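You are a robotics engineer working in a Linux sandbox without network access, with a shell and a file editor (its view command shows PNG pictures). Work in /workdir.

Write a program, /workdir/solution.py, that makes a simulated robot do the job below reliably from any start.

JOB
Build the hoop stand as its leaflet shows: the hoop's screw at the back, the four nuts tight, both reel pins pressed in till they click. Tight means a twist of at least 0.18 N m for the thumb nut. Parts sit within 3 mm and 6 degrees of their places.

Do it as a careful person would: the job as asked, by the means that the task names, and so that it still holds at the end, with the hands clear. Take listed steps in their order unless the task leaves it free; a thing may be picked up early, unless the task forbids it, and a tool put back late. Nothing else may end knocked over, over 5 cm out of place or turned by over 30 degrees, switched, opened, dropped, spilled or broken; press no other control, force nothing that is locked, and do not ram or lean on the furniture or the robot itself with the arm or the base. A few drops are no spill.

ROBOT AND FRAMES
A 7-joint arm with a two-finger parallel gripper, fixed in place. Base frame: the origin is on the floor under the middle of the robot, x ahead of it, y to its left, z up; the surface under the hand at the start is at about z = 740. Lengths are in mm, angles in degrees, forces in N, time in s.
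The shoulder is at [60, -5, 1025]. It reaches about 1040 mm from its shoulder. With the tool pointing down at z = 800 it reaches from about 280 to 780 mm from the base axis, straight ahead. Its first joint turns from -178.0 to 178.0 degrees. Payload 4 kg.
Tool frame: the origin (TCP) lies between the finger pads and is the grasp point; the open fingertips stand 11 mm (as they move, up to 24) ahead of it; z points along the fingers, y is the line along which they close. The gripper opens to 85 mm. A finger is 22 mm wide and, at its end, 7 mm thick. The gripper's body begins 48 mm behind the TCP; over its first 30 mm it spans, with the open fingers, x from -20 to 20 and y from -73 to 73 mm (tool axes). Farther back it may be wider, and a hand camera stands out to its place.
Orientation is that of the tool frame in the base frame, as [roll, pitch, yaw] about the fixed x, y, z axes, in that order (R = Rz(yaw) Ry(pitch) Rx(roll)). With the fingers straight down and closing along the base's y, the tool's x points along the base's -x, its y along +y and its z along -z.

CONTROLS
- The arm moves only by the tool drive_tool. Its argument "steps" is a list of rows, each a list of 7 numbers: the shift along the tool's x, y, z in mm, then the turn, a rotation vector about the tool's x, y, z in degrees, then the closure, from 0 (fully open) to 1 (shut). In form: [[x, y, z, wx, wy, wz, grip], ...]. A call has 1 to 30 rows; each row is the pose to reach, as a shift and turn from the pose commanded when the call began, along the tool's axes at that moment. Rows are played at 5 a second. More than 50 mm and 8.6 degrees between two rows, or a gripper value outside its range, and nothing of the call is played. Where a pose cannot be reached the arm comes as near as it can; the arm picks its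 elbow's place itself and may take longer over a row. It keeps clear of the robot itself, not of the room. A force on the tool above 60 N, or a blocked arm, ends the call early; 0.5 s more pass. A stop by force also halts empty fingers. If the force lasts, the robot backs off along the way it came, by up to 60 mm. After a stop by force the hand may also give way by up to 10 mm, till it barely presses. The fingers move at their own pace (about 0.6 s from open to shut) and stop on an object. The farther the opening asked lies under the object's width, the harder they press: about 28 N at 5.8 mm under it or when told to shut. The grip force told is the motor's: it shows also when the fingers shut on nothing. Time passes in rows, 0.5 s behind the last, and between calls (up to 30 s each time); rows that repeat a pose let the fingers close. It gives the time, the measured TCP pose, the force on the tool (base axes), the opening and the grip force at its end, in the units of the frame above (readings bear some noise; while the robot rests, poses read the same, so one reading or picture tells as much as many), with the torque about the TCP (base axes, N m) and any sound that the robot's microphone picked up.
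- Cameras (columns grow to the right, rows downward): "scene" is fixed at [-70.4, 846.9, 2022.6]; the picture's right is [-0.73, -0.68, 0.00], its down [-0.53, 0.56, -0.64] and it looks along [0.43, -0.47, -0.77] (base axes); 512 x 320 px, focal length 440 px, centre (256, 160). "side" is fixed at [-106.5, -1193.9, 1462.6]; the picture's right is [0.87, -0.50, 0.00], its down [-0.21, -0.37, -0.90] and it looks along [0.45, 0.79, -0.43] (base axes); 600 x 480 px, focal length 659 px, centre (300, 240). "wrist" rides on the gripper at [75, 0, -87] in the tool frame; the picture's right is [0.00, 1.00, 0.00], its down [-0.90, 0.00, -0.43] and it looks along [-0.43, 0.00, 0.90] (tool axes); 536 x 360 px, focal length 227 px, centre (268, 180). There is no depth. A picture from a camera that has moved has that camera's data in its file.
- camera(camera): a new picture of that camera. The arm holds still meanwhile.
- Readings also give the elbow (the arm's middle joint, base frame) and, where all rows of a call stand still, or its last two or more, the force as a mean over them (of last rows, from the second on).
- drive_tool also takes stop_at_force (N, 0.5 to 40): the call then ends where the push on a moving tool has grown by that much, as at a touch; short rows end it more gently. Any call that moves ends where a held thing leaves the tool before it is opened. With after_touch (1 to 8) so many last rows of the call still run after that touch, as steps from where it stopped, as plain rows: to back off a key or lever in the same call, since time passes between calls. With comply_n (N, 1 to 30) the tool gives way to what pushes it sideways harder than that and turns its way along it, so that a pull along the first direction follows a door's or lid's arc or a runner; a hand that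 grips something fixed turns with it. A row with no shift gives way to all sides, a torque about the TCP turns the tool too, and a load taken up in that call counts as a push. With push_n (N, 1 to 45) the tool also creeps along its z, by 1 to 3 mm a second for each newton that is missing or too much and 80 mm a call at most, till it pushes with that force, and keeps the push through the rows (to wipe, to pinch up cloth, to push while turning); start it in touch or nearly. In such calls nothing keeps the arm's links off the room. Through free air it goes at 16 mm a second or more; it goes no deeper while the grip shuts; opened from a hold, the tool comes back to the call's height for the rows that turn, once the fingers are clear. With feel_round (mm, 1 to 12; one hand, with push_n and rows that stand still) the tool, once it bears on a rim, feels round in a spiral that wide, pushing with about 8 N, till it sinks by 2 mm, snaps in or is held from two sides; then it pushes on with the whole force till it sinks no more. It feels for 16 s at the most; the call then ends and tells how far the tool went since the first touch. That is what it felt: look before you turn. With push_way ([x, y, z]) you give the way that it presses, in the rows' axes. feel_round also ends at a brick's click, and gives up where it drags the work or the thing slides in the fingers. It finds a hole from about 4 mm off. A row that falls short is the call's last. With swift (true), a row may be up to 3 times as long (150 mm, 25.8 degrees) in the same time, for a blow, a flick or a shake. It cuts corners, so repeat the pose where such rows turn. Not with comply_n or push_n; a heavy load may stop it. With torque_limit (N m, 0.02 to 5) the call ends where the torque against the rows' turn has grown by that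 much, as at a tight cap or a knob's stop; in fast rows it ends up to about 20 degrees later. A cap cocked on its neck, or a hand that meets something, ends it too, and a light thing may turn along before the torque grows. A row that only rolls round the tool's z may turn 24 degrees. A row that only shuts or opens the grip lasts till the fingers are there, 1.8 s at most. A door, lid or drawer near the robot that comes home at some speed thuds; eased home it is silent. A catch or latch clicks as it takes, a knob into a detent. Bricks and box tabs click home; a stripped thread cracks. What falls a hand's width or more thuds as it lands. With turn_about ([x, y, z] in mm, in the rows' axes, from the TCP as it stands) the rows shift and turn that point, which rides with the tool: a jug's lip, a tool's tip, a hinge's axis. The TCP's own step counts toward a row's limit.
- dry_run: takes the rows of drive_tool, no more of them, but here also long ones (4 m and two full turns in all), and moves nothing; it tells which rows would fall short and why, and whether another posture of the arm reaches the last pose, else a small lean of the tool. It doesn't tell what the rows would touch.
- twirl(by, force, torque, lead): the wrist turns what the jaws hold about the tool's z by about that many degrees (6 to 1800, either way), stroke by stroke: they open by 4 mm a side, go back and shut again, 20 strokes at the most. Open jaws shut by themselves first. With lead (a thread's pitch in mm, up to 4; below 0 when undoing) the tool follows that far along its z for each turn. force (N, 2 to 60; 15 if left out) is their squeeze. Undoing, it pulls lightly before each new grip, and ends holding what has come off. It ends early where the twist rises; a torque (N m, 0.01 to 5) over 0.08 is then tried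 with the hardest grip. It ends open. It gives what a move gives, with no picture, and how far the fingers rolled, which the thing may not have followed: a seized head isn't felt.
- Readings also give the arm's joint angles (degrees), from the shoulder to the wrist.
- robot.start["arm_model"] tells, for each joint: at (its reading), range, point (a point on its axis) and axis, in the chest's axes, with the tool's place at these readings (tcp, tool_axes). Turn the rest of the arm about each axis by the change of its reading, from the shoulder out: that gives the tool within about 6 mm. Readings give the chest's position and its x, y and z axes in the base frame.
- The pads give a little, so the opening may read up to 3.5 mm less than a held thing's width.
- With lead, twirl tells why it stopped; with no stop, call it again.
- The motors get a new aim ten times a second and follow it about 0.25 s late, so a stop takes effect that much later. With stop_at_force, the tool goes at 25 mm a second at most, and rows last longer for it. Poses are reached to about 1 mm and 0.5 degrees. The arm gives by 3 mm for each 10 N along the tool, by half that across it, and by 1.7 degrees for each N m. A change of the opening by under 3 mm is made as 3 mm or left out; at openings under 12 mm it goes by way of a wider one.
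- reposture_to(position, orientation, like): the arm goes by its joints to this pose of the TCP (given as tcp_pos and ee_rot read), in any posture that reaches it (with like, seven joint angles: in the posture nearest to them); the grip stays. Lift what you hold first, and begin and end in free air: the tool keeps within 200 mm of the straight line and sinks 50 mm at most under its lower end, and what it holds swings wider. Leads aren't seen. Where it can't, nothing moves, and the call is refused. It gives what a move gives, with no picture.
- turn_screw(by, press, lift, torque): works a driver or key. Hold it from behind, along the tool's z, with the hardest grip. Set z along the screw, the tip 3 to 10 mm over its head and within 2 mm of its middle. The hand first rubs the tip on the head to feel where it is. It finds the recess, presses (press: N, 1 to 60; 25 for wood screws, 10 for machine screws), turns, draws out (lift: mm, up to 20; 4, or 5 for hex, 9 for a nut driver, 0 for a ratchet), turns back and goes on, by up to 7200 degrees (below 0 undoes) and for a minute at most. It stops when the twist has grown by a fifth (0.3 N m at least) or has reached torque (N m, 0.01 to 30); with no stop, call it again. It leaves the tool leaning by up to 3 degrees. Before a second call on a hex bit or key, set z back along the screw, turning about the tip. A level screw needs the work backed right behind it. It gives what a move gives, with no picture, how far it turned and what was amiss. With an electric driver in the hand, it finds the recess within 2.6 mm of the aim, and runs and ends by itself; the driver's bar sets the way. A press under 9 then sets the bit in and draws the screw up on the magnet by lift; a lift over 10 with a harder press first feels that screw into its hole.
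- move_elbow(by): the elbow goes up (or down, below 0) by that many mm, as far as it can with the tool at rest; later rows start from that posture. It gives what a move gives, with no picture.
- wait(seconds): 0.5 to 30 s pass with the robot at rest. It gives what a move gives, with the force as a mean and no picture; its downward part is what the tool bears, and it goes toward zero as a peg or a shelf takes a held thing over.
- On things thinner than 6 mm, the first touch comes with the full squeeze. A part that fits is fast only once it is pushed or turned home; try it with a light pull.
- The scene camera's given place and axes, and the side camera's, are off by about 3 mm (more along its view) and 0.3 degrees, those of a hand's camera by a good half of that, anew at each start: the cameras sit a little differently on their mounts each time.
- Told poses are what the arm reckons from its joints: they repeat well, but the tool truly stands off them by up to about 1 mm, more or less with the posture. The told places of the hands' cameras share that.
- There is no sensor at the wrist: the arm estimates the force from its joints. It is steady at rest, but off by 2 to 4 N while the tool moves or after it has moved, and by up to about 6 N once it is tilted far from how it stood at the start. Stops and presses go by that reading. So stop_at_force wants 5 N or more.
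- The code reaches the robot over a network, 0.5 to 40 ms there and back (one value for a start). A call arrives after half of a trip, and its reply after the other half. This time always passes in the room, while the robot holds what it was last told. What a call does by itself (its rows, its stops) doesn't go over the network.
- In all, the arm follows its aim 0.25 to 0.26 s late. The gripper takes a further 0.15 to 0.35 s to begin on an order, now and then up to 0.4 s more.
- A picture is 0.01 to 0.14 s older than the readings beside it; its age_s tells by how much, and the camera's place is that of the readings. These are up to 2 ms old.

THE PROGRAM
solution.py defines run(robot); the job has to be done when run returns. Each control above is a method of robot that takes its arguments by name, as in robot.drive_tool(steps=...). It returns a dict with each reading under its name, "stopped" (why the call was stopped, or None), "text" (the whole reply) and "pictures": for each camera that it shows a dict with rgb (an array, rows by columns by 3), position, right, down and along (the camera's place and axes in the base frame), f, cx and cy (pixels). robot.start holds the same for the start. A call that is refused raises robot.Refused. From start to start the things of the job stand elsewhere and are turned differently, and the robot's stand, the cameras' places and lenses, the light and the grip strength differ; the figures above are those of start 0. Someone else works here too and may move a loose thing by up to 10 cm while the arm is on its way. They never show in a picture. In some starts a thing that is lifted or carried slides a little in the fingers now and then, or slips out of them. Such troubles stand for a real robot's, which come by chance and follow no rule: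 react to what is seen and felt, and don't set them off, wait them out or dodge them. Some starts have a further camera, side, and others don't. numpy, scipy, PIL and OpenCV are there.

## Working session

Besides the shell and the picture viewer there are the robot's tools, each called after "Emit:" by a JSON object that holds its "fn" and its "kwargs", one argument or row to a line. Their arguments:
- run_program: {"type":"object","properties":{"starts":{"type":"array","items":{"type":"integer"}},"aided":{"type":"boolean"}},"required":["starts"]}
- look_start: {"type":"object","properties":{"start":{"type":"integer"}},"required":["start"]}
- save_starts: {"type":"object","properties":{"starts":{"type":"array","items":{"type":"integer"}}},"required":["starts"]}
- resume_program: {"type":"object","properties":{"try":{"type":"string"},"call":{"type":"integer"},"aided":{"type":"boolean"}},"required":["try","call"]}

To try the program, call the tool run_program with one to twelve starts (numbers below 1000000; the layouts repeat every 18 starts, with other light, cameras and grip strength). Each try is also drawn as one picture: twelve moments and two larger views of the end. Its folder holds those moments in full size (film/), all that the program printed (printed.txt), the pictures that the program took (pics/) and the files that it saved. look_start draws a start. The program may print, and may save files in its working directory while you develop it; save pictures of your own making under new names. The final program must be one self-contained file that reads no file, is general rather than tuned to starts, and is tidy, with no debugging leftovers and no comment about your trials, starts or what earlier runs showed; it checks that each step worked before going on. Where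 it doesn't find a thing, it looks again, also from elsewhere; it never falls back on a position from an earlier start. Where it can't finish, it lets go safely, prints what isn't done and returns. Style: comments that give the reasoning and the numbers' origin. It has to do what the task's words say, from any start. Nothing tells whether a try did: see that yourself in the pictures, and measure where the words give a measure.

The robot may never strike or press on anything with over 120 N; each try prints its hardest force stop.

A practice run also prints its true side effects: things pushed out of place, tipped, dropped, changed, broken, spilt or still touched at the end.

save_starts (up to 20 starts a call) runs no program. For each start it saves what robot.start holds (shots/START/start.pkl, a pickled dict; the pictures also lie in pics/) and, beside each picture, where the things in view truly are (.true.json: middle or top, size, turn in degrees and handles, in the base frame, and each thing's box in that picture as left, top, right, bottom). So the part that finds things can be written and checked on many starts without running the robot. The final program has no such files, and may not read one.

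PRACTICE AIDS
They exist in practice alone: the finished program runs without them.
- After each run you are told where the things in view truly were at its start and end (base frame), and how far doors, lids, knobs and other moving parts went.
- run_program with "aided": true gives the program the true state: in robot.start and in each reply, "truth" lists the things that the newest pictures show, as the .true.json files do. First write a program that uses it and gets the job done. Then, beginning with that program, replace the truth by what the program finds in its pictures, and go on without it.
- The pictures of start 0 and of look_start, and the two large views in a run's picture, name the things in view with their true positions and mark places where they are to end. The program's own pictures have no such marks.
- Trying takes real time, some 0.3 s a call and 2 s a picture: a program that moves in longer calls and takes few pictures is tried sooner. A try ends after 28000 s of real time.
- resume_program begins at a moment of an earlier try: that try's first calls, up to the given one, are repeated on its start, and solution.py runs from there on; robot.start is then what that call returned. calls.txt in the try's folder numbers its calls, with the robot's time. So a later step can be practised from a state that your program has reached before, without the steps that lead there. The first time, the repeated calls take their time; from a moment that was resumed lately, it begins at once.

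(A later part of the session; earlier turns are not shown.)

```bash
cd /workdir; cat src/g_job.py
```

```text
# ---------------------------------------------------------------- the job

TIGHT = 0.26  # N m asked of the wrist; the task wants 0.18, and the rest covers the error of its estimate


def seats():
    """The leaflet's steps. Heights over the table: base 22, pillars 77, seat ring 86, hoop 102, rods 123.

    A nut sinks 6 onto its stud before the thread takes it; a pin's stub is 10 long and tight in its hole.
    """
    return ([Seat(PILLAR, rod, 22, 101, 15) for rod in RODS]
            + [Seat(SEAT, MIDDLE, 77, 46, 15), Seat(HOOP, MIDDLE, 86, 6, 2.2), Seat(CLAMP, MIDDLE, 102, 21, 6)]
            + [Seat(NUT, rod, 117, 6, 2.2) for rod in RODS]
            + [Seat(PIN, hole, 12, 10, 7, force=12) for hole in (BACK_HOLE, MIDDLE_HOLE)]
            + [Seat(GREEN, MIDDLE_HOLE, 32, 50, 12), Seat(PURPLE, BACK_HOLE, 32, 50, 12), Seat(CUSHION, RECESS, 12, 10, 5)])


class Job:
    """The steps of the work. While a part is `held`, `hold` is its latest measured pose in the tool frame."""

    def __init__(self, robot):
        self.arm, self.seats, self.scene = Arm(robot), seats(), View(robot.start["pictures"]["scene"])
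        self.world = self.planner = self.front = self.held = self.grip = self.hold = None
        self.moved_aside = []

    # -------- moving and looking

    def travel(self, goal):
        """Straight up, over, and straight down to the goal."""
        arm = self.arm
        poses = self.planner.route(goal, self.held, self.hold)
        note('travel', goal.p, 'top', max(pose.p[2] for pose in poses))  #DEV
        free = arm.pose.gap(poses[0])[0] < 1 or arm.line(poses[0])
        if abs(arm.joints[2]) > 30:  # the elbow has sagged to one side
            arm.call("move_elbow", by=200)
        free = free and arm.drive(poses[:0:-2][::-1])
        if free and arm.pose.gap(poses[-1])[0] > 8:
            arm.call("move_elbow", by=200)
            free = arm.line(poses[-1])
        if not free or arm.pose.gap(poses[-1])[0] > 8 or (poses[-1].gap(goal)[0] > 1 and not arm.line(goal)):
            raise Trouble("the arm did not get to its pose")

    def look(self, target=None):
        view = self.world.adopt(self.arm.view())
        note('look', PICTURES[0], self.arm.pose.p)  #DEV
        if self.held:
            self.held.pose = self.arm.pose @ self.hold
        snapshot(self)  #DEV
        self.world.review(view, target, self.held)
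        return view

    def views_from(self, poses):
        views = []
        for pose in poses:
            if self.planner.price(pose, 85, 0) < 0.1:
                self.travel(pose)
                views.append(self.arm.view())
        return views

    def sweep(self):
        """Pictures of the whole table, from two arcs that pass over the leaflet."""
        arcs = ((440, 1180, 10, (55, 20, -20, -55)), (700, 1200, 20, (-50, -17, 17, 50)))
        return self.views_from(
            viewpoint(self.arm.chain.foot + radius * heading(self.front + turn) + height * UP, self.front + turn, tilt)
            for radius, height, tilt, turns in arcs for turn in turns)

    def circle(self, place):
        """Closer pictures of one place, with the hand turned four ways."""
        foot = self.arm.chain.foot
        azimuth = bearing(place - foot)
        eye = foot + np.clip(apart(place, foot), 380, 680) * heading(azimuth)
        return self.views_from(viewpoint(eye + height * UP, azimuth + turn, tilt)
                               for turn, height, tilt in ((0, 1080, 20), (120, 1030, 0), (40, 1000, -10), (-120, 1030, 0)))

    def survey(self):
        """Finds the table in the scene camera's picture and all else with the hand camera."""
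        self.planner = Planner(self.arm, World([self.scene]))
        self.front = bearing(self.planner.world.centre - self.arm.chain.foot[:2])
        self.arm.jaws(85)
        self.arm.lift(max(1090 - self.arm.pose.p[2], 0))
        views = self.sweep()
        self.world = self.planner.world = world = World(views)
        world.search(views, [BASE, LEAFLET])
        if not world.all(BASE):
            raise Trouble("the stand's base is not in sight")
        close = [world.adopt(view) for view in self.circle(world.base.pose.p)]
        if not world.calibrate(close):
            raise Trouble("the stand's base could not be measured")
        world.search([world.adopt(view) for view in views + close])

    def find(self, kind):
        """The loose things of a kind, nearest first. If none is known, looks where one was, then everywhere."""
        def loose():
            return [thing for thing in world.all(kind) if not thing.lost and thing.place is None]

        world = self.world
        places = [thing.pose.p for thing in world.all(kind) if thing.lost][:1]
        corners = [self.arm.chain.foot + radius * heading(self.front + turn) for turn in (45, 0, -45) for radius in (380, 680)]
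        for place in places + [None] + corners:
            if loose():
                break
            self.arm.jaws(85)
            views = [world.adopt(view) for view in (self.sweep() if place is None else self.circle(place))]
            note('find', kind.name, place, PICTURES[0])  #DEV
            for view in views:
                world.notice_losses(view)
            world.search(views)
        if not loose():
            raise Impasse(f"a {kind.name} is not to be found")
        return sorted(loose(), key=lambda thing: apart(thing.pose.p, self.arm.chain.foot))

    # -------- taking and putting down

    def approach(self, thing, grip, seat=None):
        """Brings the open jaws round a thing after a close look at it; returns the grip as it is then."""
        arm = self.arm
        for _ in range(4):
            arm.jaws(grip.opening)
            self.travel(self.planner.lookout(grip))
            self.look(thing)
            if thing.lost:
                raise Trouble(f"the {thing.kind.name} is not where it was")
            planned, grip = grip, self.planner.grip(thing, seat, steady=True)
            if grip is None:
                raise Trouble(f"there is no room to grip the {thing.kind.name}")
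            note('grip', thing.kind.name, thing.pose, grip.pose.p, 'yaw', bearing(grip.pose.R[:, 1]) + 90, 'tilt', grip.tilt, 'w', grip.width, grip.opening, 'slant', grip.slant)  #DEV
            if np.less(planned.pose.gap(grip.pose), (15, 25)).all():
                break
        if grip.opening != planned.opening:
            arm.jaws(grip.opening)
        hover = grip.pose.shifted(45 * UP)
        if not np.less(arm.pose.gap(hover), (25, 8)).all():
            self.travel(hover)
        arm.settle(hover, 1.0)
        # The force estimate drifts in motion, so only a second stop is taken as a touch.
        if arm.sink(grip.pose, 7) > 2 and arm.sink(grip.pose, 7) > 2:
            thing.failures.append(grip.pose)
            arm.lift(45)
            raise Trouble(f"the fingers met something beside the {thing.kind.name}")
        arm.settle(grip.pose, 0.4 if thing.place else 0.8)
        return grip

    def take(self, thing, grip, seat=None):
        arm = self.arm
        grip = self.approach(thing, grip, seat)
        arm.jaws(0)
        if not -4.5 < arm.width - grip.width < 4:
            thing.failures.append(grip.pose)
            self.let_go(grip.opening)
            raise Trouble(f"the jaws did not shut on the {thing.kind.name}")
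        # The jaws centre the part between them; the tool's other errors stay.
        grip.hold = grip.hold.shifted(-grip.pose.inverse()(arm.pose.p) * [1, 0, 1])
        self.held, self.grip, self.hold, arm.span = thing, grip, grip.hold, arm.width
        thing.place = None

    def let_go(self, opening):
        self.arm.jaws(min(opening, 85))
        self.held = None
        self.arm.lift(75)

    def gauge(self, view):
        """Measures the held part in the fingers: as it was gripped, unless a slide between the pads fits far better."""
        tcp, kind = self.arm.pose, self.held.kind
        twist = 1.5 if kind.wall else 0.2  # a ring's curved wall may rock between the pads
        pads = tcp @ Pose([0, 0, tip_ahead(self.arm.width) - 10])
        firm, slid = (fit_edges([view], kind, tcp @ self.grip.hold, leeway, windows, pads, lenient=True) for leeway, windows in (
            ([1.0, 0.7, 0.3, 0.2, 0.7, twist], (4, 2.5, 1.5, 1.5)), ([4, 0.7, 6, 0.2, 8, twist], (16, 10, 6, 3, 1.5, 1.5))))
        note('  gauge', kind.name, 'firm', firm.share, firm.count, (tcp @ self.grip.hold).step_to(firm.pose), 'slid', slid.share, slid.count, (tcp @ self.grip.hold).step_to(slid.pose))  #DEV
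        if slid.count > 1.2 * firm.count + 3:
            self.grip.hold = self.hold = tcp.inverse() @ slid.pose
        elif firm.share > 0.3:
            self.hold = tcp.inverse() @ firm.pose

    def aim(self, place, height):
        """Brings the held part `height` over place(), by pictures. Returns the tool's pose with the part there."""
        goal = place() @ self.hold.inverse()
        for _ in range(4):
            high = goal.shifted((height + 14) * UP)
            if not np.less(self.arm.pose.gap(high), (20, 12)).all():
                self.travel(high)
            else:
                self.arm.settle(high, 1.0)
            self.gauge(self.look())
            before, goal = goal, place() @ self.hold.inverse()
            if np.less(before.gap(goal), (2.5, 2.5)).all():
                break
        self.arm.settle(goal.shifted(height * UP))
        return goal

    def put_down(self):
        """Sets the held part on free table, or failing that back where it was taken."""
        thing, grip = self.held, self.grip
        pose = self.planner.resting_place(thing, grip) or grip.part
        note('put down', thing.kind.name, pose)  #DEV
        self.arm.press(self.aim(lambda: pose, 10), 5, stride=3)
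        thing.pose = pose
        self.let_go(grip.width + 12)

    # -------- building in

    def feel_in(self, seat, goal, pitch, probes):
        """Lowers the part; where it catches, lifts it a little and tries the next point of a sunflower spiral."""
        arm, level, misses = self.arm, np.inf, 0
        while misses < probes:
            left = arm.press(Pose([*arm.pose.p[:2], goal.p[2]], goal.R), seat.force)
            note('  probe', left, (arm.pose.p - goal.p)[:2])  #DEV
            if left < seat.slack:
                return True
            if left < level - 3:
                centre, level, misses = arm.pose.p, left, 0
            misses += 1
            arm.lift(3)
            aside = centre + pitch * np.sqrt(misses) * heading(137.5 * misses)
            arm.settle(Pose([*aside[:2], arm.pose.p[2]], goal.R), 0.35)
        arm.line(goal.shifted((seat.depth + 12) * UP))
        return False

    def insert(self, seat, place):
        thing, arm = self.held, self.arm
        arm.sounds = ""
        for pitch, probes in ((0.55, 9), (0.75, 16)):
            goal = self.aim(lambda: self.world.base.pose @ place, seat.depth + 6)
            if self.world.base.lost:
                raise Trouble("the stand's base is not where it was")
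            if self.feel_in(seat, goal, pitch, probes):
                break
        else:
            raise Trouble(f"the {thing.kind.name} would not go in")
        if thing.kind is PIN:  # it clicks at about 15 N
            left = arm.press(Pose([*arm.pose.p[:2], goal.p[2]], goal.R), 24, stride=2)
            note('  pressed', left, arm.sounds)  #DEV
            place = place if "snap" in arm.sounds else place.shifted(max(left, 0) * UP)
        seat.part, seat.done = thing, thing.kind is not NUT and (thing.kind is not PIN or "snap" in arm.sounds)
        thing.place, thing.pose = place, self.world.base.pose @ place
        self.let_go(self.grip.width + 10)

    def choose(self, seat):
        """A part for this seat and a grip on it. If all lie in tight spots, a neighbour is moved aside first."""
        things = self.find(seat.kind)
        plans = [(thing, self.planner.grip(thing, seat)) for thing in things]
        plans = sorted(((thing, grip) for thing, grip in plans if grip), key=lambda plan: plan[1].crowding > TIGHT_SPOT)
        if not plans or plans[0][1].crowding > TIGHT_SPOT:
            other, grip = self.planner.hindrance(things[0], seat)
            if other and other not in self.moved_aside:
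                note('ASIDE', other.kind.name)  #DEV
                self.take(other, grip)
                self.moved_aside.append(other)
                self.put_down()
                return self.choose(seat)
        if not plans:
            raise Trouble(f"there is no room to grip a {seat.kind.name}")
        return plans[0]

    def fill(self, seat):
        """Fetches a part and builds it in. One that can't be gripped as its seat needs is first set down elsewhere."""
        if seat.part:
            return self.confirm(seat)
        self.find(BASE)
        thing, grip = self.choose(seat)
        for _ in range(3):
            self.take(thing, grip, seat)
            place = self.planner.seating(thing, self.grip, seat)[1] if self.grip.slant <= seat.kind.tilt else None
            if place:
                self.insert(seat, place)
                return self.confirm(seat)
            self.put_down()
            grip = self.planner.grip(thing, seat)
            if grip is None:
                break
        raise Trouble(f"no grip on the {seat.kind.name} suits its place")

    def confirm(self, seat):
        """Checks in a picture that the part sits in its place."""
        thing, view = seat.part, self.look()
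        fit = fit_edges([view], thing.kind, thing.pose, [1.5, 1.5, 1.5, 1, 1, 3], (6, 3, 1.5, 1.5), lenient=True)
        note('CONFIRM', thing.kind.name, fit.share, fit.count, thing.pose.step_to(fit.pose))  #DEV

    def reach_for(self, seat):
        """Brings the open jaws, upright, round a part that is built in."""
        self.find(BASE)
        seat.part.lost = False
        grip = self.planner.grip(seat.part)
        if grip is None:
            raise Trouble(f"there is no room to grip the {seat.kind.name}")
        return self.approach(seat.part, grip)

    def screw(self, seat, most):
        """Turns a nut (pitch 1) until it is tight, by `most` degrees at most. Returns how far the fingers rolled."""
        arm, turned = self.arm, 0.0
        self.reach_for(seat)
        seat.done = False
        while not seat.done and turned < most - 30:
            reply = arm.call("twirl", by=min(most - turned, 900), lead=1, torque=TIGHT)
            turned += reply["fingers rolled"]
            seat.done = "torque asked" in arm.stopped
            if arm.stopped and not seat.done:
                break
        place = seat.part.place
        place.p[2] = max(place.p[2] - turned / 360, 111)
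        seat.part.pose = self.world.base.pose @ place
        reason = arm.stopped
        self.let_go(45)
        note('SCREW', turned, seat.done, reason)  #DEV
        if reason and not seat.done:
            raise Trouble(f"a nut could not be turned: {reason}")
        return turned

    def tighten(self, nuts):
        """Goes round the nuts crosswise until none of them gives any more."""
        for _ in range(4):
            turns = [self.persist(self.screw, seat, 2900) for seat in nuts]
            if max(turns) < 90 and all(seat.done for seat in nuts):
                return
        raise Impasse("the nuts do not stay tight")

    def click(self, seat):
        """Presses a pin that has not clicked yet again, harder and with the hand upright."""
        grip = self.reach_for(seat)
        self.arm.jaws(0)
        self.arm.sounds = ""
        self.arm.press(grip.pose.shifted(-10 * UP), 34, stride=2)
        seat.done = "snap" in self.arm.sounds
        seat.part.place = seat.pose
        self.let_go(grip.opening)

    # -------- the whole

    def recover(self):
        """Empties the hand after a mishap. A part that slipped out is no longer an obstacle where it hung."""
        if self.held and self.arm.span:
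            self.arm.call("wait", seconds=1.0)
            self.put_down()
        elif self.held:
            self.held.pose, self.held.lost, self.held = Pose(self.arm.pose.p * [1, 1, 0]), True, None

    def persist(self, step, *arguments):
        """Does a step, and after a mishap does it again."""
        for _ in range(8):
            try:
                self.recover()
                return step(*arguments)
            except Trouble as trouble:
                print(f"Trying again: {trouble}.")
                note('TROUBLE', trouble)  #DEV
        raise Impasse("the same step keeps failing")

    def build(self):
        self.persist(self.survey)
        nuts = [seat for seat in self.seats if seat.kind is NUT]
        for index, seat in enumerate(self.seats):
            if index in SKIP: continue  #DEV
            note('STEP', index, seat.kind.name, 'call', CALLS[0])  #DEV
            self.persist(self.fill, seat)
            if seat.kind is NUT:
                if 'twirl' in SKIP: seat.done = True; continue  #DEV
                # A nut meets the clamp ring after about 2050 degrees. Tightened alone it would tip
                # the ring, so the first is only run down.
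                self.persist(self.screw, seat, 1800 if seat is nuts[0] else 2900)
                if seat is nuts[-1]:
                    self.tighten(nuts)
            elif not seat.done:
                self.persist(self.click, seat)

    def withdraw(self):
        """Sets down what is held and takes the hand clear."""
        try:
            self.recover()
        except Trouble:
            if self.arm.span:  # lower it straight down until it rests on something
                self.arm.press(self.arm.pose.shifted((TABLE - self.arm.pose.p[2]) * UP), 6)
                self.let_go(self.grip.width + 12)
        if self.world:
            self.travel(viewpoint(self.arm.chain.foot + 440 * heading(self.front) + 1130 * UP, self.front, 20))


def run(robot):
    LOG[0] = open('log.txt', 'w')  #DEV
    job = Job(robot)
    try:
        job.build()
    except Impasse as impasse:
        print(f"Stopped: {impasse}.")
    try:
        job.withdraw()
    except (Trouble, Impasse) as trouble:
        print(f"The hand could not be taken clear: {trouble}.")
    undone = [seat.kind.name for seat in job.seats if not seat.done]
    print("Not done: " + ", ".join(undone) + "." if undone else "The hoop stand is built.")
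    note('END', CALLS[0]); pickle.dump(SNAPS, open('snaps.pkl', 'wb'))  #DEV
```

```bash
cd /workdir; cat src/a_geom.py src/a_zdev.py src/b_parts.py src/e_arm.py
```

```text
"""Builds the hoop stand in the order of its leaflet.

The hand camera surveys the table and keeps a model of every thing on it. Each part is gripped
where that model leaves room, measured again in the fingers over its place, and lowered by feel.
Lengths are in mm, angles in degrees, forces in N.
"""
import functools
import itertools

import cv2
import numpy as np
from scipy.spatial.transform import Rotation

TABLE = 740.0
UP = np.array([0.0, 0.0, 1.0])


class Trouble(Exception):
    """A step went wrong; it is worth a fresh look and another try."""


class Impasse(Exception):
    """The job cannot go on."""


# ---------------------------------------------------------------- geometry

def rot(vector):
    """Rotation matrix of a rotation vector."""
    return cv2.Rodrigues(np.radians(np.asarray(vector, float)))[0]


def rotvec(matrix):
    return Rotation.from_matrix(matrix).as_rotvec(degrees=True)


def wrap(angle, period=360.0):
    return (angle + period / 2) % period - period / 2


def heading(angle):
    angle = np.radians(angle)
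    return np.stack([np.cos(angle), np.sin(angle), 0 * angle], -1)


def bearing(vector):
    return float(np.degrees(np.arctan2(vector[1], vector[0])))


def apart(a, b):
    """Distance between two places as seen from above."""
    return float(np.hypot(a[0] - b[0], a[1] - b[1]))


class Pose:
    """A rigid frame: origin p, and axes in the columns of R."""

    def __init__(self, p, R=None):
        self.p = np.array(p, float)
        self.R = np.eye(3) if R is None else np.array(R, float)

    @staticmethod
    def flat(x, y, z, yaw=0.0):
        return Pose([x, y, z], rot([0, 0, yaw]))

    def __call__(self, points):
        return np.asarray(points, float) @ self.R.T + self.p

    def __matmul__(self, other):
        return Pose(self(other.p), self.R @ other.R)

    def inverse(self):
        return Pose(-self.R.T @ self.p, self.R.T)

    def shifted(self, by):
        return Pose(self.p + by, self.R)

    def stepped(self, step):
        """This frame after a shift and a turn (six numbers) along its own axes."""
        return self @ Pose(step[:3], rot(step[3:]))

    def step_to(self, other):
        between = self.inverse() @ other
        return np.r_[between.p, rotvec(between.R)]

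    def gap(self, other):
        """Distance and angle to another frame."""
        step = self.step_to(other)
        return np.linalg.norm(step[:3]), np.linalg.norm(step[3:])

    @property
    def yaw(self):
        return bearing(self.R[:, 0])

    @property
    def lean(self):
        """Angle between the frame's z and the vertical."""
        return float(np.degrees(np.arccos(np.clip(self.R[2, 2], -1, 1))))
import sys, pickle, time  #DEV
LOG = [sys.stdout]  #DEV
CLOCK = [0.0]  #DEV
def fmt(x):  #DEV
    if isinstance(x, Pose): return '<%.1f %.1f %.1f y%.1f l%.1f>' % (*x.p, x.yaw, x.lean)  #DEV
    if isinstance(x, np.ndarray): return '[' + ' '.join('%.2f' % v for v in x.ravel()) + ']'  #DEV
    if isinstance(x, (float, np.floating)): return '%.2f' % x  #DEV
    return str(x)  #DEV
def note(*x):  #DEV
    if LOG[0]: print('%.0f' % CLOCK[0], *map(fmt, x), file=LOG[0], flush=True)  #DEV
MERITS = []  #DEV
PICTURES, CALLS, SNAPS, SKIP = [0], [0], {}, set()  #DEV
def trace(control, arguments, reply):  #DEV
    CLOCK[0] = reply['time']; CALLS[0] += 1  #DEV
    options = {k: v for k, v in arguments.items() if k != 'steps'}  #DEV
    if control != 'wait': note('      .', CALLS[0], control[:5], len(arguments.get('steps', '')), options or '', reply['tcp_pos'], reply['ee_rot'], 'F', reply['wrist_force'], 'w', reply['grip_width'], 'j3,7', reply['joint angles'][2], reply['joint angles'][6], (reply['stopped'] or '')[:70], reply.get('heard') or '', reply.get('fingers rolled', ''))  #DEV
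def snapshot(job):  #DEV
    SNAPS[PICTURES[0]] = dict(tcp=(job.arm.pose.p, job.arm.pose.R), w=job.arm.width, mount=job.world.mount, mat=job.world.mat, held=job.held and job.held.kind.name, hold=job.held and (job.grip.hold.p, job.grip.hold.R),  #DEV
        things=[(t.kind.name, t.pose.p, t.pose.R, t.lost, t.place is not None) for t in job.world.things])  #DEV


# ---------------------------------------------------------------- shapes of the parts

class Solid:
    """An upright prism in a part's frame: round, perhaps with a bore, or oblong with these half sides."""

    def __init__(self, colour, low, high, radius=0.0, bore=0.0, half=None, at=(0, 0)):
        self.colour, self.low, self.high, self.radius, self.bore = colour, low, high, radius, bore
        self.half, self.at = half, np.r_[at, 0.0]
        if half is None:
            self.outward = heading(np.linspace(0, 360, max(24, int(1.6 * radius)), endpoint=False))
            self.rim = self.corners = self.at + radius * self.outward
            self.inner = self.at + bore * self.outward
            if bore:
                self.rim, self.outward = np.vstack([self.rim, self.inner]), np.vstack([self.outward, -self.outward])
        else:
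            sides = [(angle, along) for angle in (0, 90, 180, 270)
                     for length in [half[angle % 180 == 0]] for along in np.linspace(-length, length, int(length / 2) + 4)[1:-1]]
            angles, along = np.array(sides).T
            self.outward = heading(angles)
            self.rim = self.at + self.outward * np.r_[half, 0] + heading(angles + 90) * along[:, None]
            self.corners = self.at + np.array([[1, 1, 0], [-1, 1, 0], [-1, -1, 0], [1, -1, 0]]) * np.r_[half, 0]

    def distance(self, points):
        """From each point to the surface; below zero inside."""
        x, y, z = np.moveaxis(points - self.at, -1, 0)
        gaps = [np.maximum(self.low - z, z - self.high)]
        if self.half is not None:
            gaps += [np.abs(x) - self.half[0], np.abs(y) - self.half[1]]
        else:
            r = np.hypot(x, y)
            gaps.append(np.maximum(r - self.radius, self.bore - r) if self.bore else r - self.radius)
        return np.linalg.norm(np.maximum(gaps, 0), axis=0) + np.minimum(np.max(gaps, 0), 0)

    def ends(self, plan):
        return np.array([plan + self.low * UP, plan + self.high * UP])

    def outline(self, eye):
        """Rows of (point, way out of the material, way along the edge) on the outline seen from eye.

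        An edge belongs to the outline where just one of its two faces is turned to the eye.
        """
        facing = ((eye - self.rim) * self.outward).sum(1) > 0
        rows = []
        for z, side in ((self.high, 1), (self.low, -1)):
            rim = np.stack([self.rim + z * UP, self.outward + side * UP, np.cross(UP, self.outward)], 1)
            rows += list(rim[facing != (side * (eye[2] - z) > 0)])
        if self.half is None and apart(eye, self.at) > self.radius:
            spread = np.degrees(np.arccos(self.radius / apart(eye, self.at)))
            for way in heading(bearing(eye - self.at) + np.array([spread, -spread])):
                rows += [[self.at + self.radius * way + z * UP, way, UP] for z in np.arange(self.low + 2, self.high - 1, 2.5)]
        return np.reshape(rows, (-1, 3, 3))


class Kind:
    """A kind of thing: its solids, the holes (x, y, z, radius) in its top, and how it is handled.

    period: the turn about its z after which it looks the same, 0 if it is round. mark: a colour
    that tells it from others. grip: width and height of the place to pinch, and the height under
    which the fingertips may not go. wall: for a ring, the radius of that place and its bearings.
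    tilt: how far the hand may lean when it puts the part in. lying: its pose on its side.
    """

    def __init__(self, name, solids, holes=(), count=1, period=0, mark=None, grip=None, wall=None,
                 tilt=0, lying=None, reversible=False):
        self.name, self.solids, self.count, self.period, self.mark = name, solids, count, period, mark
        self.grip, self.wall, self.tilt, self.lying, self.reversible = grip, wall, tilt, lying, reversible
        self.holes = [Solid(None, z, z, radius, at=(x, y)) for x, y, z, radius in holes]
        self.colours = sorted({solid.colour for solid in solids if solid.colour})
        self.colour = "+".join(self.colours)
        self.height = max(solid.high for solid in solids if solid.colour)
        self.middle = UP * self.height / 2
        self.points = np.vstack([end for solid in solids for end in solid.ends(solid.corners)])
        self.size = np.linalg.norm(self.points - self.middle, axis=1).max()

    def distance(self, points, colours=None):
        return np.min([solid.distance(points) for solid in self.solids if colours is None or solid.colour in colours], 0)


def on_side(height, radius, slope=0.0):
    """A round part lying along x with its foot ahead, the axis sloping down from the foot."""
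    R = rot([0, -90 - slope, 0])
    return Pose(UP * radius - R[:, 2] * height, R)


def ring(name, colour, bore, hole, wall, rim=()):
    solids = [Solid(colour, 0, 9, 74, bore), *rim] + [Solid(colour, 0, 9, 14, at=lug) for lug in LUGS]
    return Kind(name, solids, [(*lug, 9, hole) for lug in LUGS], period=90, grip=(74 - bore, 4, 2), tilt=26,
                wall=(wall, [side + off for side in (0, 90, 180, 270) for off in (0, -14, 14)]))


def reel(colour):
    solids = [Solid("wood", 0, 4, 16), Solid(colour, 4, 38, 15.5), Solid("wood", 38, 42, 16)]
    return Kind(colour + " reel", solids, [(0, 0, 42, 3.8)], mark=colour, grip=(32, 30, 8), tilt=21,
                lying=on_side(21, 16), reversible=True)


# The kit's sizes, measured in close pictures. In the base's frame x runs toward the reels and y
# to the back. The rods are 6 thick; they are given as 10 so that no point of the hand misses them.
LUGS = [(60, 60), (-60, -60), (-60, 60), (60, -60)]
MIDDLE = np.array([-40, 0])
RODS = MIDDLE + LUGS
BACK_HOLE, MIDDLE_HOLE, RECESS = (100, 62), (100, 8), (100, -56)

# The leaflet is known by its foot, at y = 0; it leans back by 29 degrees, here as six steps.
LEAFLET = Kind("leaflet", [Solid("other", 0, 2, half=(210, 30), at=(0, 30))]
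               + [Solid(None, 0, 45 * k + 45, half=(210, 120 - 12.5 * k), at=(0, 120 + 12.5 * k)) for k in range(6)],
               period=360)
BASE = Kind("base", [Solid("wood", 0, 22, half=(135, 95))] + [Solid(None, 22, 123, 5, at=rod) for rod in RODS],
            [(*BACK_HOLE, 22, 3.26), (*MIDDLE_HOLE, 22, 3.26), (*RECESS, 22, 23)], period=180)
BLOCK = Kind("pin block", [Solid("wood", 0, 20, half=(50, 25))], [(-25, 0, 20, 3.6), (25, 0, 20, 3.6)], period=180,
             grip=(50, 10, 6))
SEAT = ring("seat ring", "cream", 55.5, 3.55, 64.75, [Solid("cream", 0, 13, 74, 68.4)])
CLAMP = ring("clamp ring", "teal", 58.5, 3.65, 66.25)
HOOP = Kind("hoop", [Solid("wood", 0, 16, 66, 62), Solid("wood", 2, 16, 62, 58), Solid("cream", 1, 2, 58),
                     Solid("brass", 4, 12, half=(3, 6), at=(-7, 72)), Solid("brass", 4, 12, half=(3, 6), at=(7, 72)),
                     Solid("brass", 6, 10, half=(4.2, 3.4), at=(16, 73))], period=360, mark="brass",
            grip=(8, 10, 6), wall=(62, range(135, 406, 15)), tilt=26)
PILLAR = Kind("pillar", [Solid("wood", 0, 55, 12)], [(0, 0, 55, 3.45)], count=4, grip=(24, 44, 8), tilt=11,
              lying=on_side(27.5, 12), reversible=True)
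NUT = Kind("thumb nut", [Solid("brass", 0, 14, 12.5)], [(0, 0, 14, 3.1)], count=4, grip=(25, 7, 2), tilt=3,
           lying=on_side(7, 12.5), reversible=True)
PIN = Kind("reel pin", [Solid("cream", 0, 10, 3), Solid("cream", 10, 20, 9), Solid("cream", 20, 70, 3)], count=2,
           grip=(6, 48, 22), tilt=50, lying=on_side(20, 9, 7))
GREEN, PURPLE = reel("green"), reel("purple")
CUSHION = Kind("pincushion", [Solid("wood", 0, 22, 22)]
               + [Solid("red", 22, 22 + z, 21 * np.sqrt(1 - (z / 18) ** 2)) for z in (3, 7, 11, 14, 16.5)],
               mark="red", grip=(44, 20, 13), tilt=21, lying=on_side(11, 22))

# Large things are looked for first, so that their pixels cannot be taken for small ones.
KINDS = [BASE, LEAFLET, HOOP, SEAT, CLAMP, BLOCK, CUSHION, GREEN, PURPLE, PILLAR, NUT, PIN]


# ---------------------------------------------------------------- the arm

CAMERA = np.array([75.0, 0.0, -87.0])  # the hand camera's place in the tool frame
WRIST = 310.0                          # from the TCP back to the wrist's pitch joint


def tool(place, yaw, tilt=0.0):
    """The tool pointing down with its camera side toward yaw, the fingers leaning that way by tilt."""
    side = heading(yaw)
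    return Pose(place, np.column_stack([side, np.cross(-UP, side), -UP]) @ rot([0, tilt, 0]))


def viewpoint(eye, yaw, tilt):
    """The tool's pose that brings the hand camera to `eye`."""
    return tool(eye, yaw, tilt) @ Pose(-CAMERA)


class Chain:
    """The arm's joints, for telling what it can reach with its elbow straight up."""

    def __init__(self, start):
        model, chest = start["arm_model"], np.array(start["chest position"])
        self.at, self.range = np.array(model["at"]), np.array(model["range"])
        self.points = np.array(model["point"]) + chest
        self.axes = np.array([axis / np.linalg.norm(axis) for axis in model["axis"]])
        self.tool = Pose(model["tcp"] + chest, Rotation.from_matrix(np.array(model["tool_axes"]).T).as_matrix())
        self.foot = self.points[0] * [1, 1, 0]

    def polar(self, pose, near=0.0):
        """Azimuth, radius, height, lean (two numbers) and roll; the roll is about the last joint's angle."""
        azimuth = bearing(pose.p - self.foot)
        R = rot(-azimuth * UP) @ pose.R
        axis = np.cross(-UP, R[:, 2])
        lean = axis / (np.linalg.norm(axis) + 1e-9) * (180 - pose.lean)
        roll = near + wrap(bearing((rot(-lean) @ R)[:, 0]) - near)
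        return np.array([azimuth, apart(pose.p, self.foot), pose.p[2], lean[0], lean[1], roll])

    def pose(self, polar):
        azimuth, radius, height, lean_x, lean_y, roll = polar
        return (Pose(self.foot + heading(azimuth) * radius + height * UP, rot(azimuth * UP) @ rot([lean_x, lean_y, 0]))
                @ tool(np.zeros(3), roll))

    def between(self, corners):
        """Poses along a line through polar corners, at most 20 mm and 4 degrees apart."""
        poses = [self.pose(corners[0])]
        for start, end in zip(corners, corners[1:]):
            turn, out, up, lean_x, lean_y, roll = np.abs(end - start)
            length = np.linalg.norm([np.radians(turn) * max(start[1], end[1]), out, up])
            count = int(np.ceil(max(length / 20, (turn + roll + np.hypot(lean_x, lean_y)) / 4)))
            poses += [self.pose(start + (end - start) * k / count) for k in range(1, count + 1)]
        return poses

    def forward(self, angles):
        link, points, axes = Pose(np.zeros(3)), [], []
        for point, axis, turn in zip(self.points, self.axes, angles - self.at):
            points.append(link(point))
            axes.append(link.R @ axis)
            R = rot(axis * turn)
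            link = link @ Pose(point - R @ point, R)
        return link @ self.tool, np.array(points), np.array(axes)

    def solve(self, pose):
        """Joint angles for this pose with the third joint near 0 and the elbow not quite straight, or None."""
        wrist = pose([0, 0, -WRIST])
        if not 215 < apart(wrist, self.foot) < 735:
            return None
        azimuth = bearing(wrist - self.foot)
        angles = np.array([azimuth, 40, 0, 80, 0, 60, wrap(bearing(pose.R[:, 1]) + 90 - azimuth)])
        low, high = self.range[:, 0] + 3, self.range[:, 1] - 3
        low[3] = 14
        for _ in range(40):
            now, points, axes = self.forward(angles)
            error = np.r_[(pose.p - now.p) / 300, np.radians(rotvec(pose.R @ now.R.T))]
            slopes = np.vstack([np.cross(axes, now.p - points).T / 300, axes.T, 0.03 * np.eye(7)[2]])
            wanted = np.r_[error, -0.03 * np.radians(angles[2])]
            step = np.degrees(np.linalg.solve(slopes.T @ slopes + 1e-4 * np.eye(7), slopes.T @ wanted))
            moved = np.clip(angles + step * min(1, 20 / (np.abs(step).max() + 1e-9)), low, high) - angles
            angles += moved
            if np.abs(moved).max() < 0.05:
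                break
        return angles if np.linalg.norm(error) < 0.004 else None

    def reaches(self, pose, rise=0.0):
        """Whether the arm reaches this pose and the one `rise` above it, with room to spare in the last joint."""
        solutions = (self.solve(pose.shifted(z * UP)) for z in {0.0, rise})
        return all(angles is not None and abs(angles[6]) < 160 for angles in solutions)


class Arm:
    """The robot's controls in terms of base-frame poses. `span` is the width of what the jaws hold."""

    def __init__(self, robot):
        self.robot, self.chain = robot, Chain(robot.start)
        self.closure, self.span, self.sounds = 0.0, None, ""
        self.read(robot.start)

    def read(self, reply):
        self.pose = Pose(reply["tcp_pos"], Rotation.from_euler("xyz", reply["ee_rot"], degrees=True).as_matrix())
        self.joints, self.width = np.array(reply["joint angles"]), reply["grip_width"]
        self.stopped = reply.get("stopped") or ""
        self.sounds += str(reply.get("heard") or "")

    def call(self, control, **arguments):
        try:
            reply = getattr(self.robot, control)(**arguments)
        except self.robot.Refused as refusal:
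            raise Trouble(f"{control} was refused: {refusal}")
        self.read(reply)
        trace(control, arguments, reply)  #DEV
        if self.span and self.width < self.span - 3:
            self.span = None
            raise Trouble("the part slipped out of the fingers")
        return reply

    def view(self):
        """A picture of the hand camera; the pause is longer than a picture's age."""
        self.call("wait", seconds=0.5)
        picture = self.robot.camera(camera="wrist")["pictures"]["wrist"]
        PICTURES[0] += 1; CALLS[0] += 1  #DEV
        return View(picture, self.width, holding=bool(self.span))

    def drive(self, poses, **options):
        """Plays these poses as rows, 20 to a call so that no call turns by half a turn. False if stopped."""
        for first in range(0, len(poses), 20):
            rows = [[*self.pose.step_to(pose).tolist(), self.closure] for pose in poses[first:first + 20]]
            self.call("drive_tool", steps=rows, **options)
            if self.stopped:
                return False
        return True

    def line(self, goal, stride=40.0, **options):
        whole = self.pose.step_to(goal)
        count = int(np.ceil(max(np.linalg.norm(whole[:3]) / stride, np.linalg.norm(whole[3:]) / 7.5, 1)))
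        return self.drive([self.pose.stepped(whole * k / count) for k in range(1, count + 1)], **options)

    def lift(self, by):
        return self.line(self.pose.shifted(by * UP))

    def settle(self, goal, tolerance=0.3):
        """Nudges the tool to the goal. The joints stick and then overshoot, so small errors are taken by 0.6."""
        for _ in range(8):
            distance, angle = self.pose.gap(goal)
            if apart(self.pose.p, goal.p) < tolerance and distance < tolerance + 0.7 and angle < 0.7:
                break
            self.line(self.pose.stepped(self.pose.step_to(goal) * (0.6 if distance < 1.5 and angle < 1.5 else 1.0)))

    def sink(self, goal, force, stride=4.0):
        """Goes down to the goal until the push has grown by `force`. Returns how far above the goal it ended."""
        self.line(goal, stride, stop_at_force=force)
        return self.pose.p[2] - goal.p[2]

    def press(self, goal, force, stride=4.0):
        """Like sink, but aims deeper by what the arm gives (0.3 mm a newton), so that the force is reached."""
        depth = 2 + 0.35 * force
        return self.sink(goal.shifted(-depth * UP), force, stride) - depth

    def jaws(self, opening):
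        if opening:
            self.span = None
        self.closure = float(np.clip(1 - opening / 85, 0, 1))
        self.call("drive_tool", steps=[[0.0] * 6 + [self.closure]])
```

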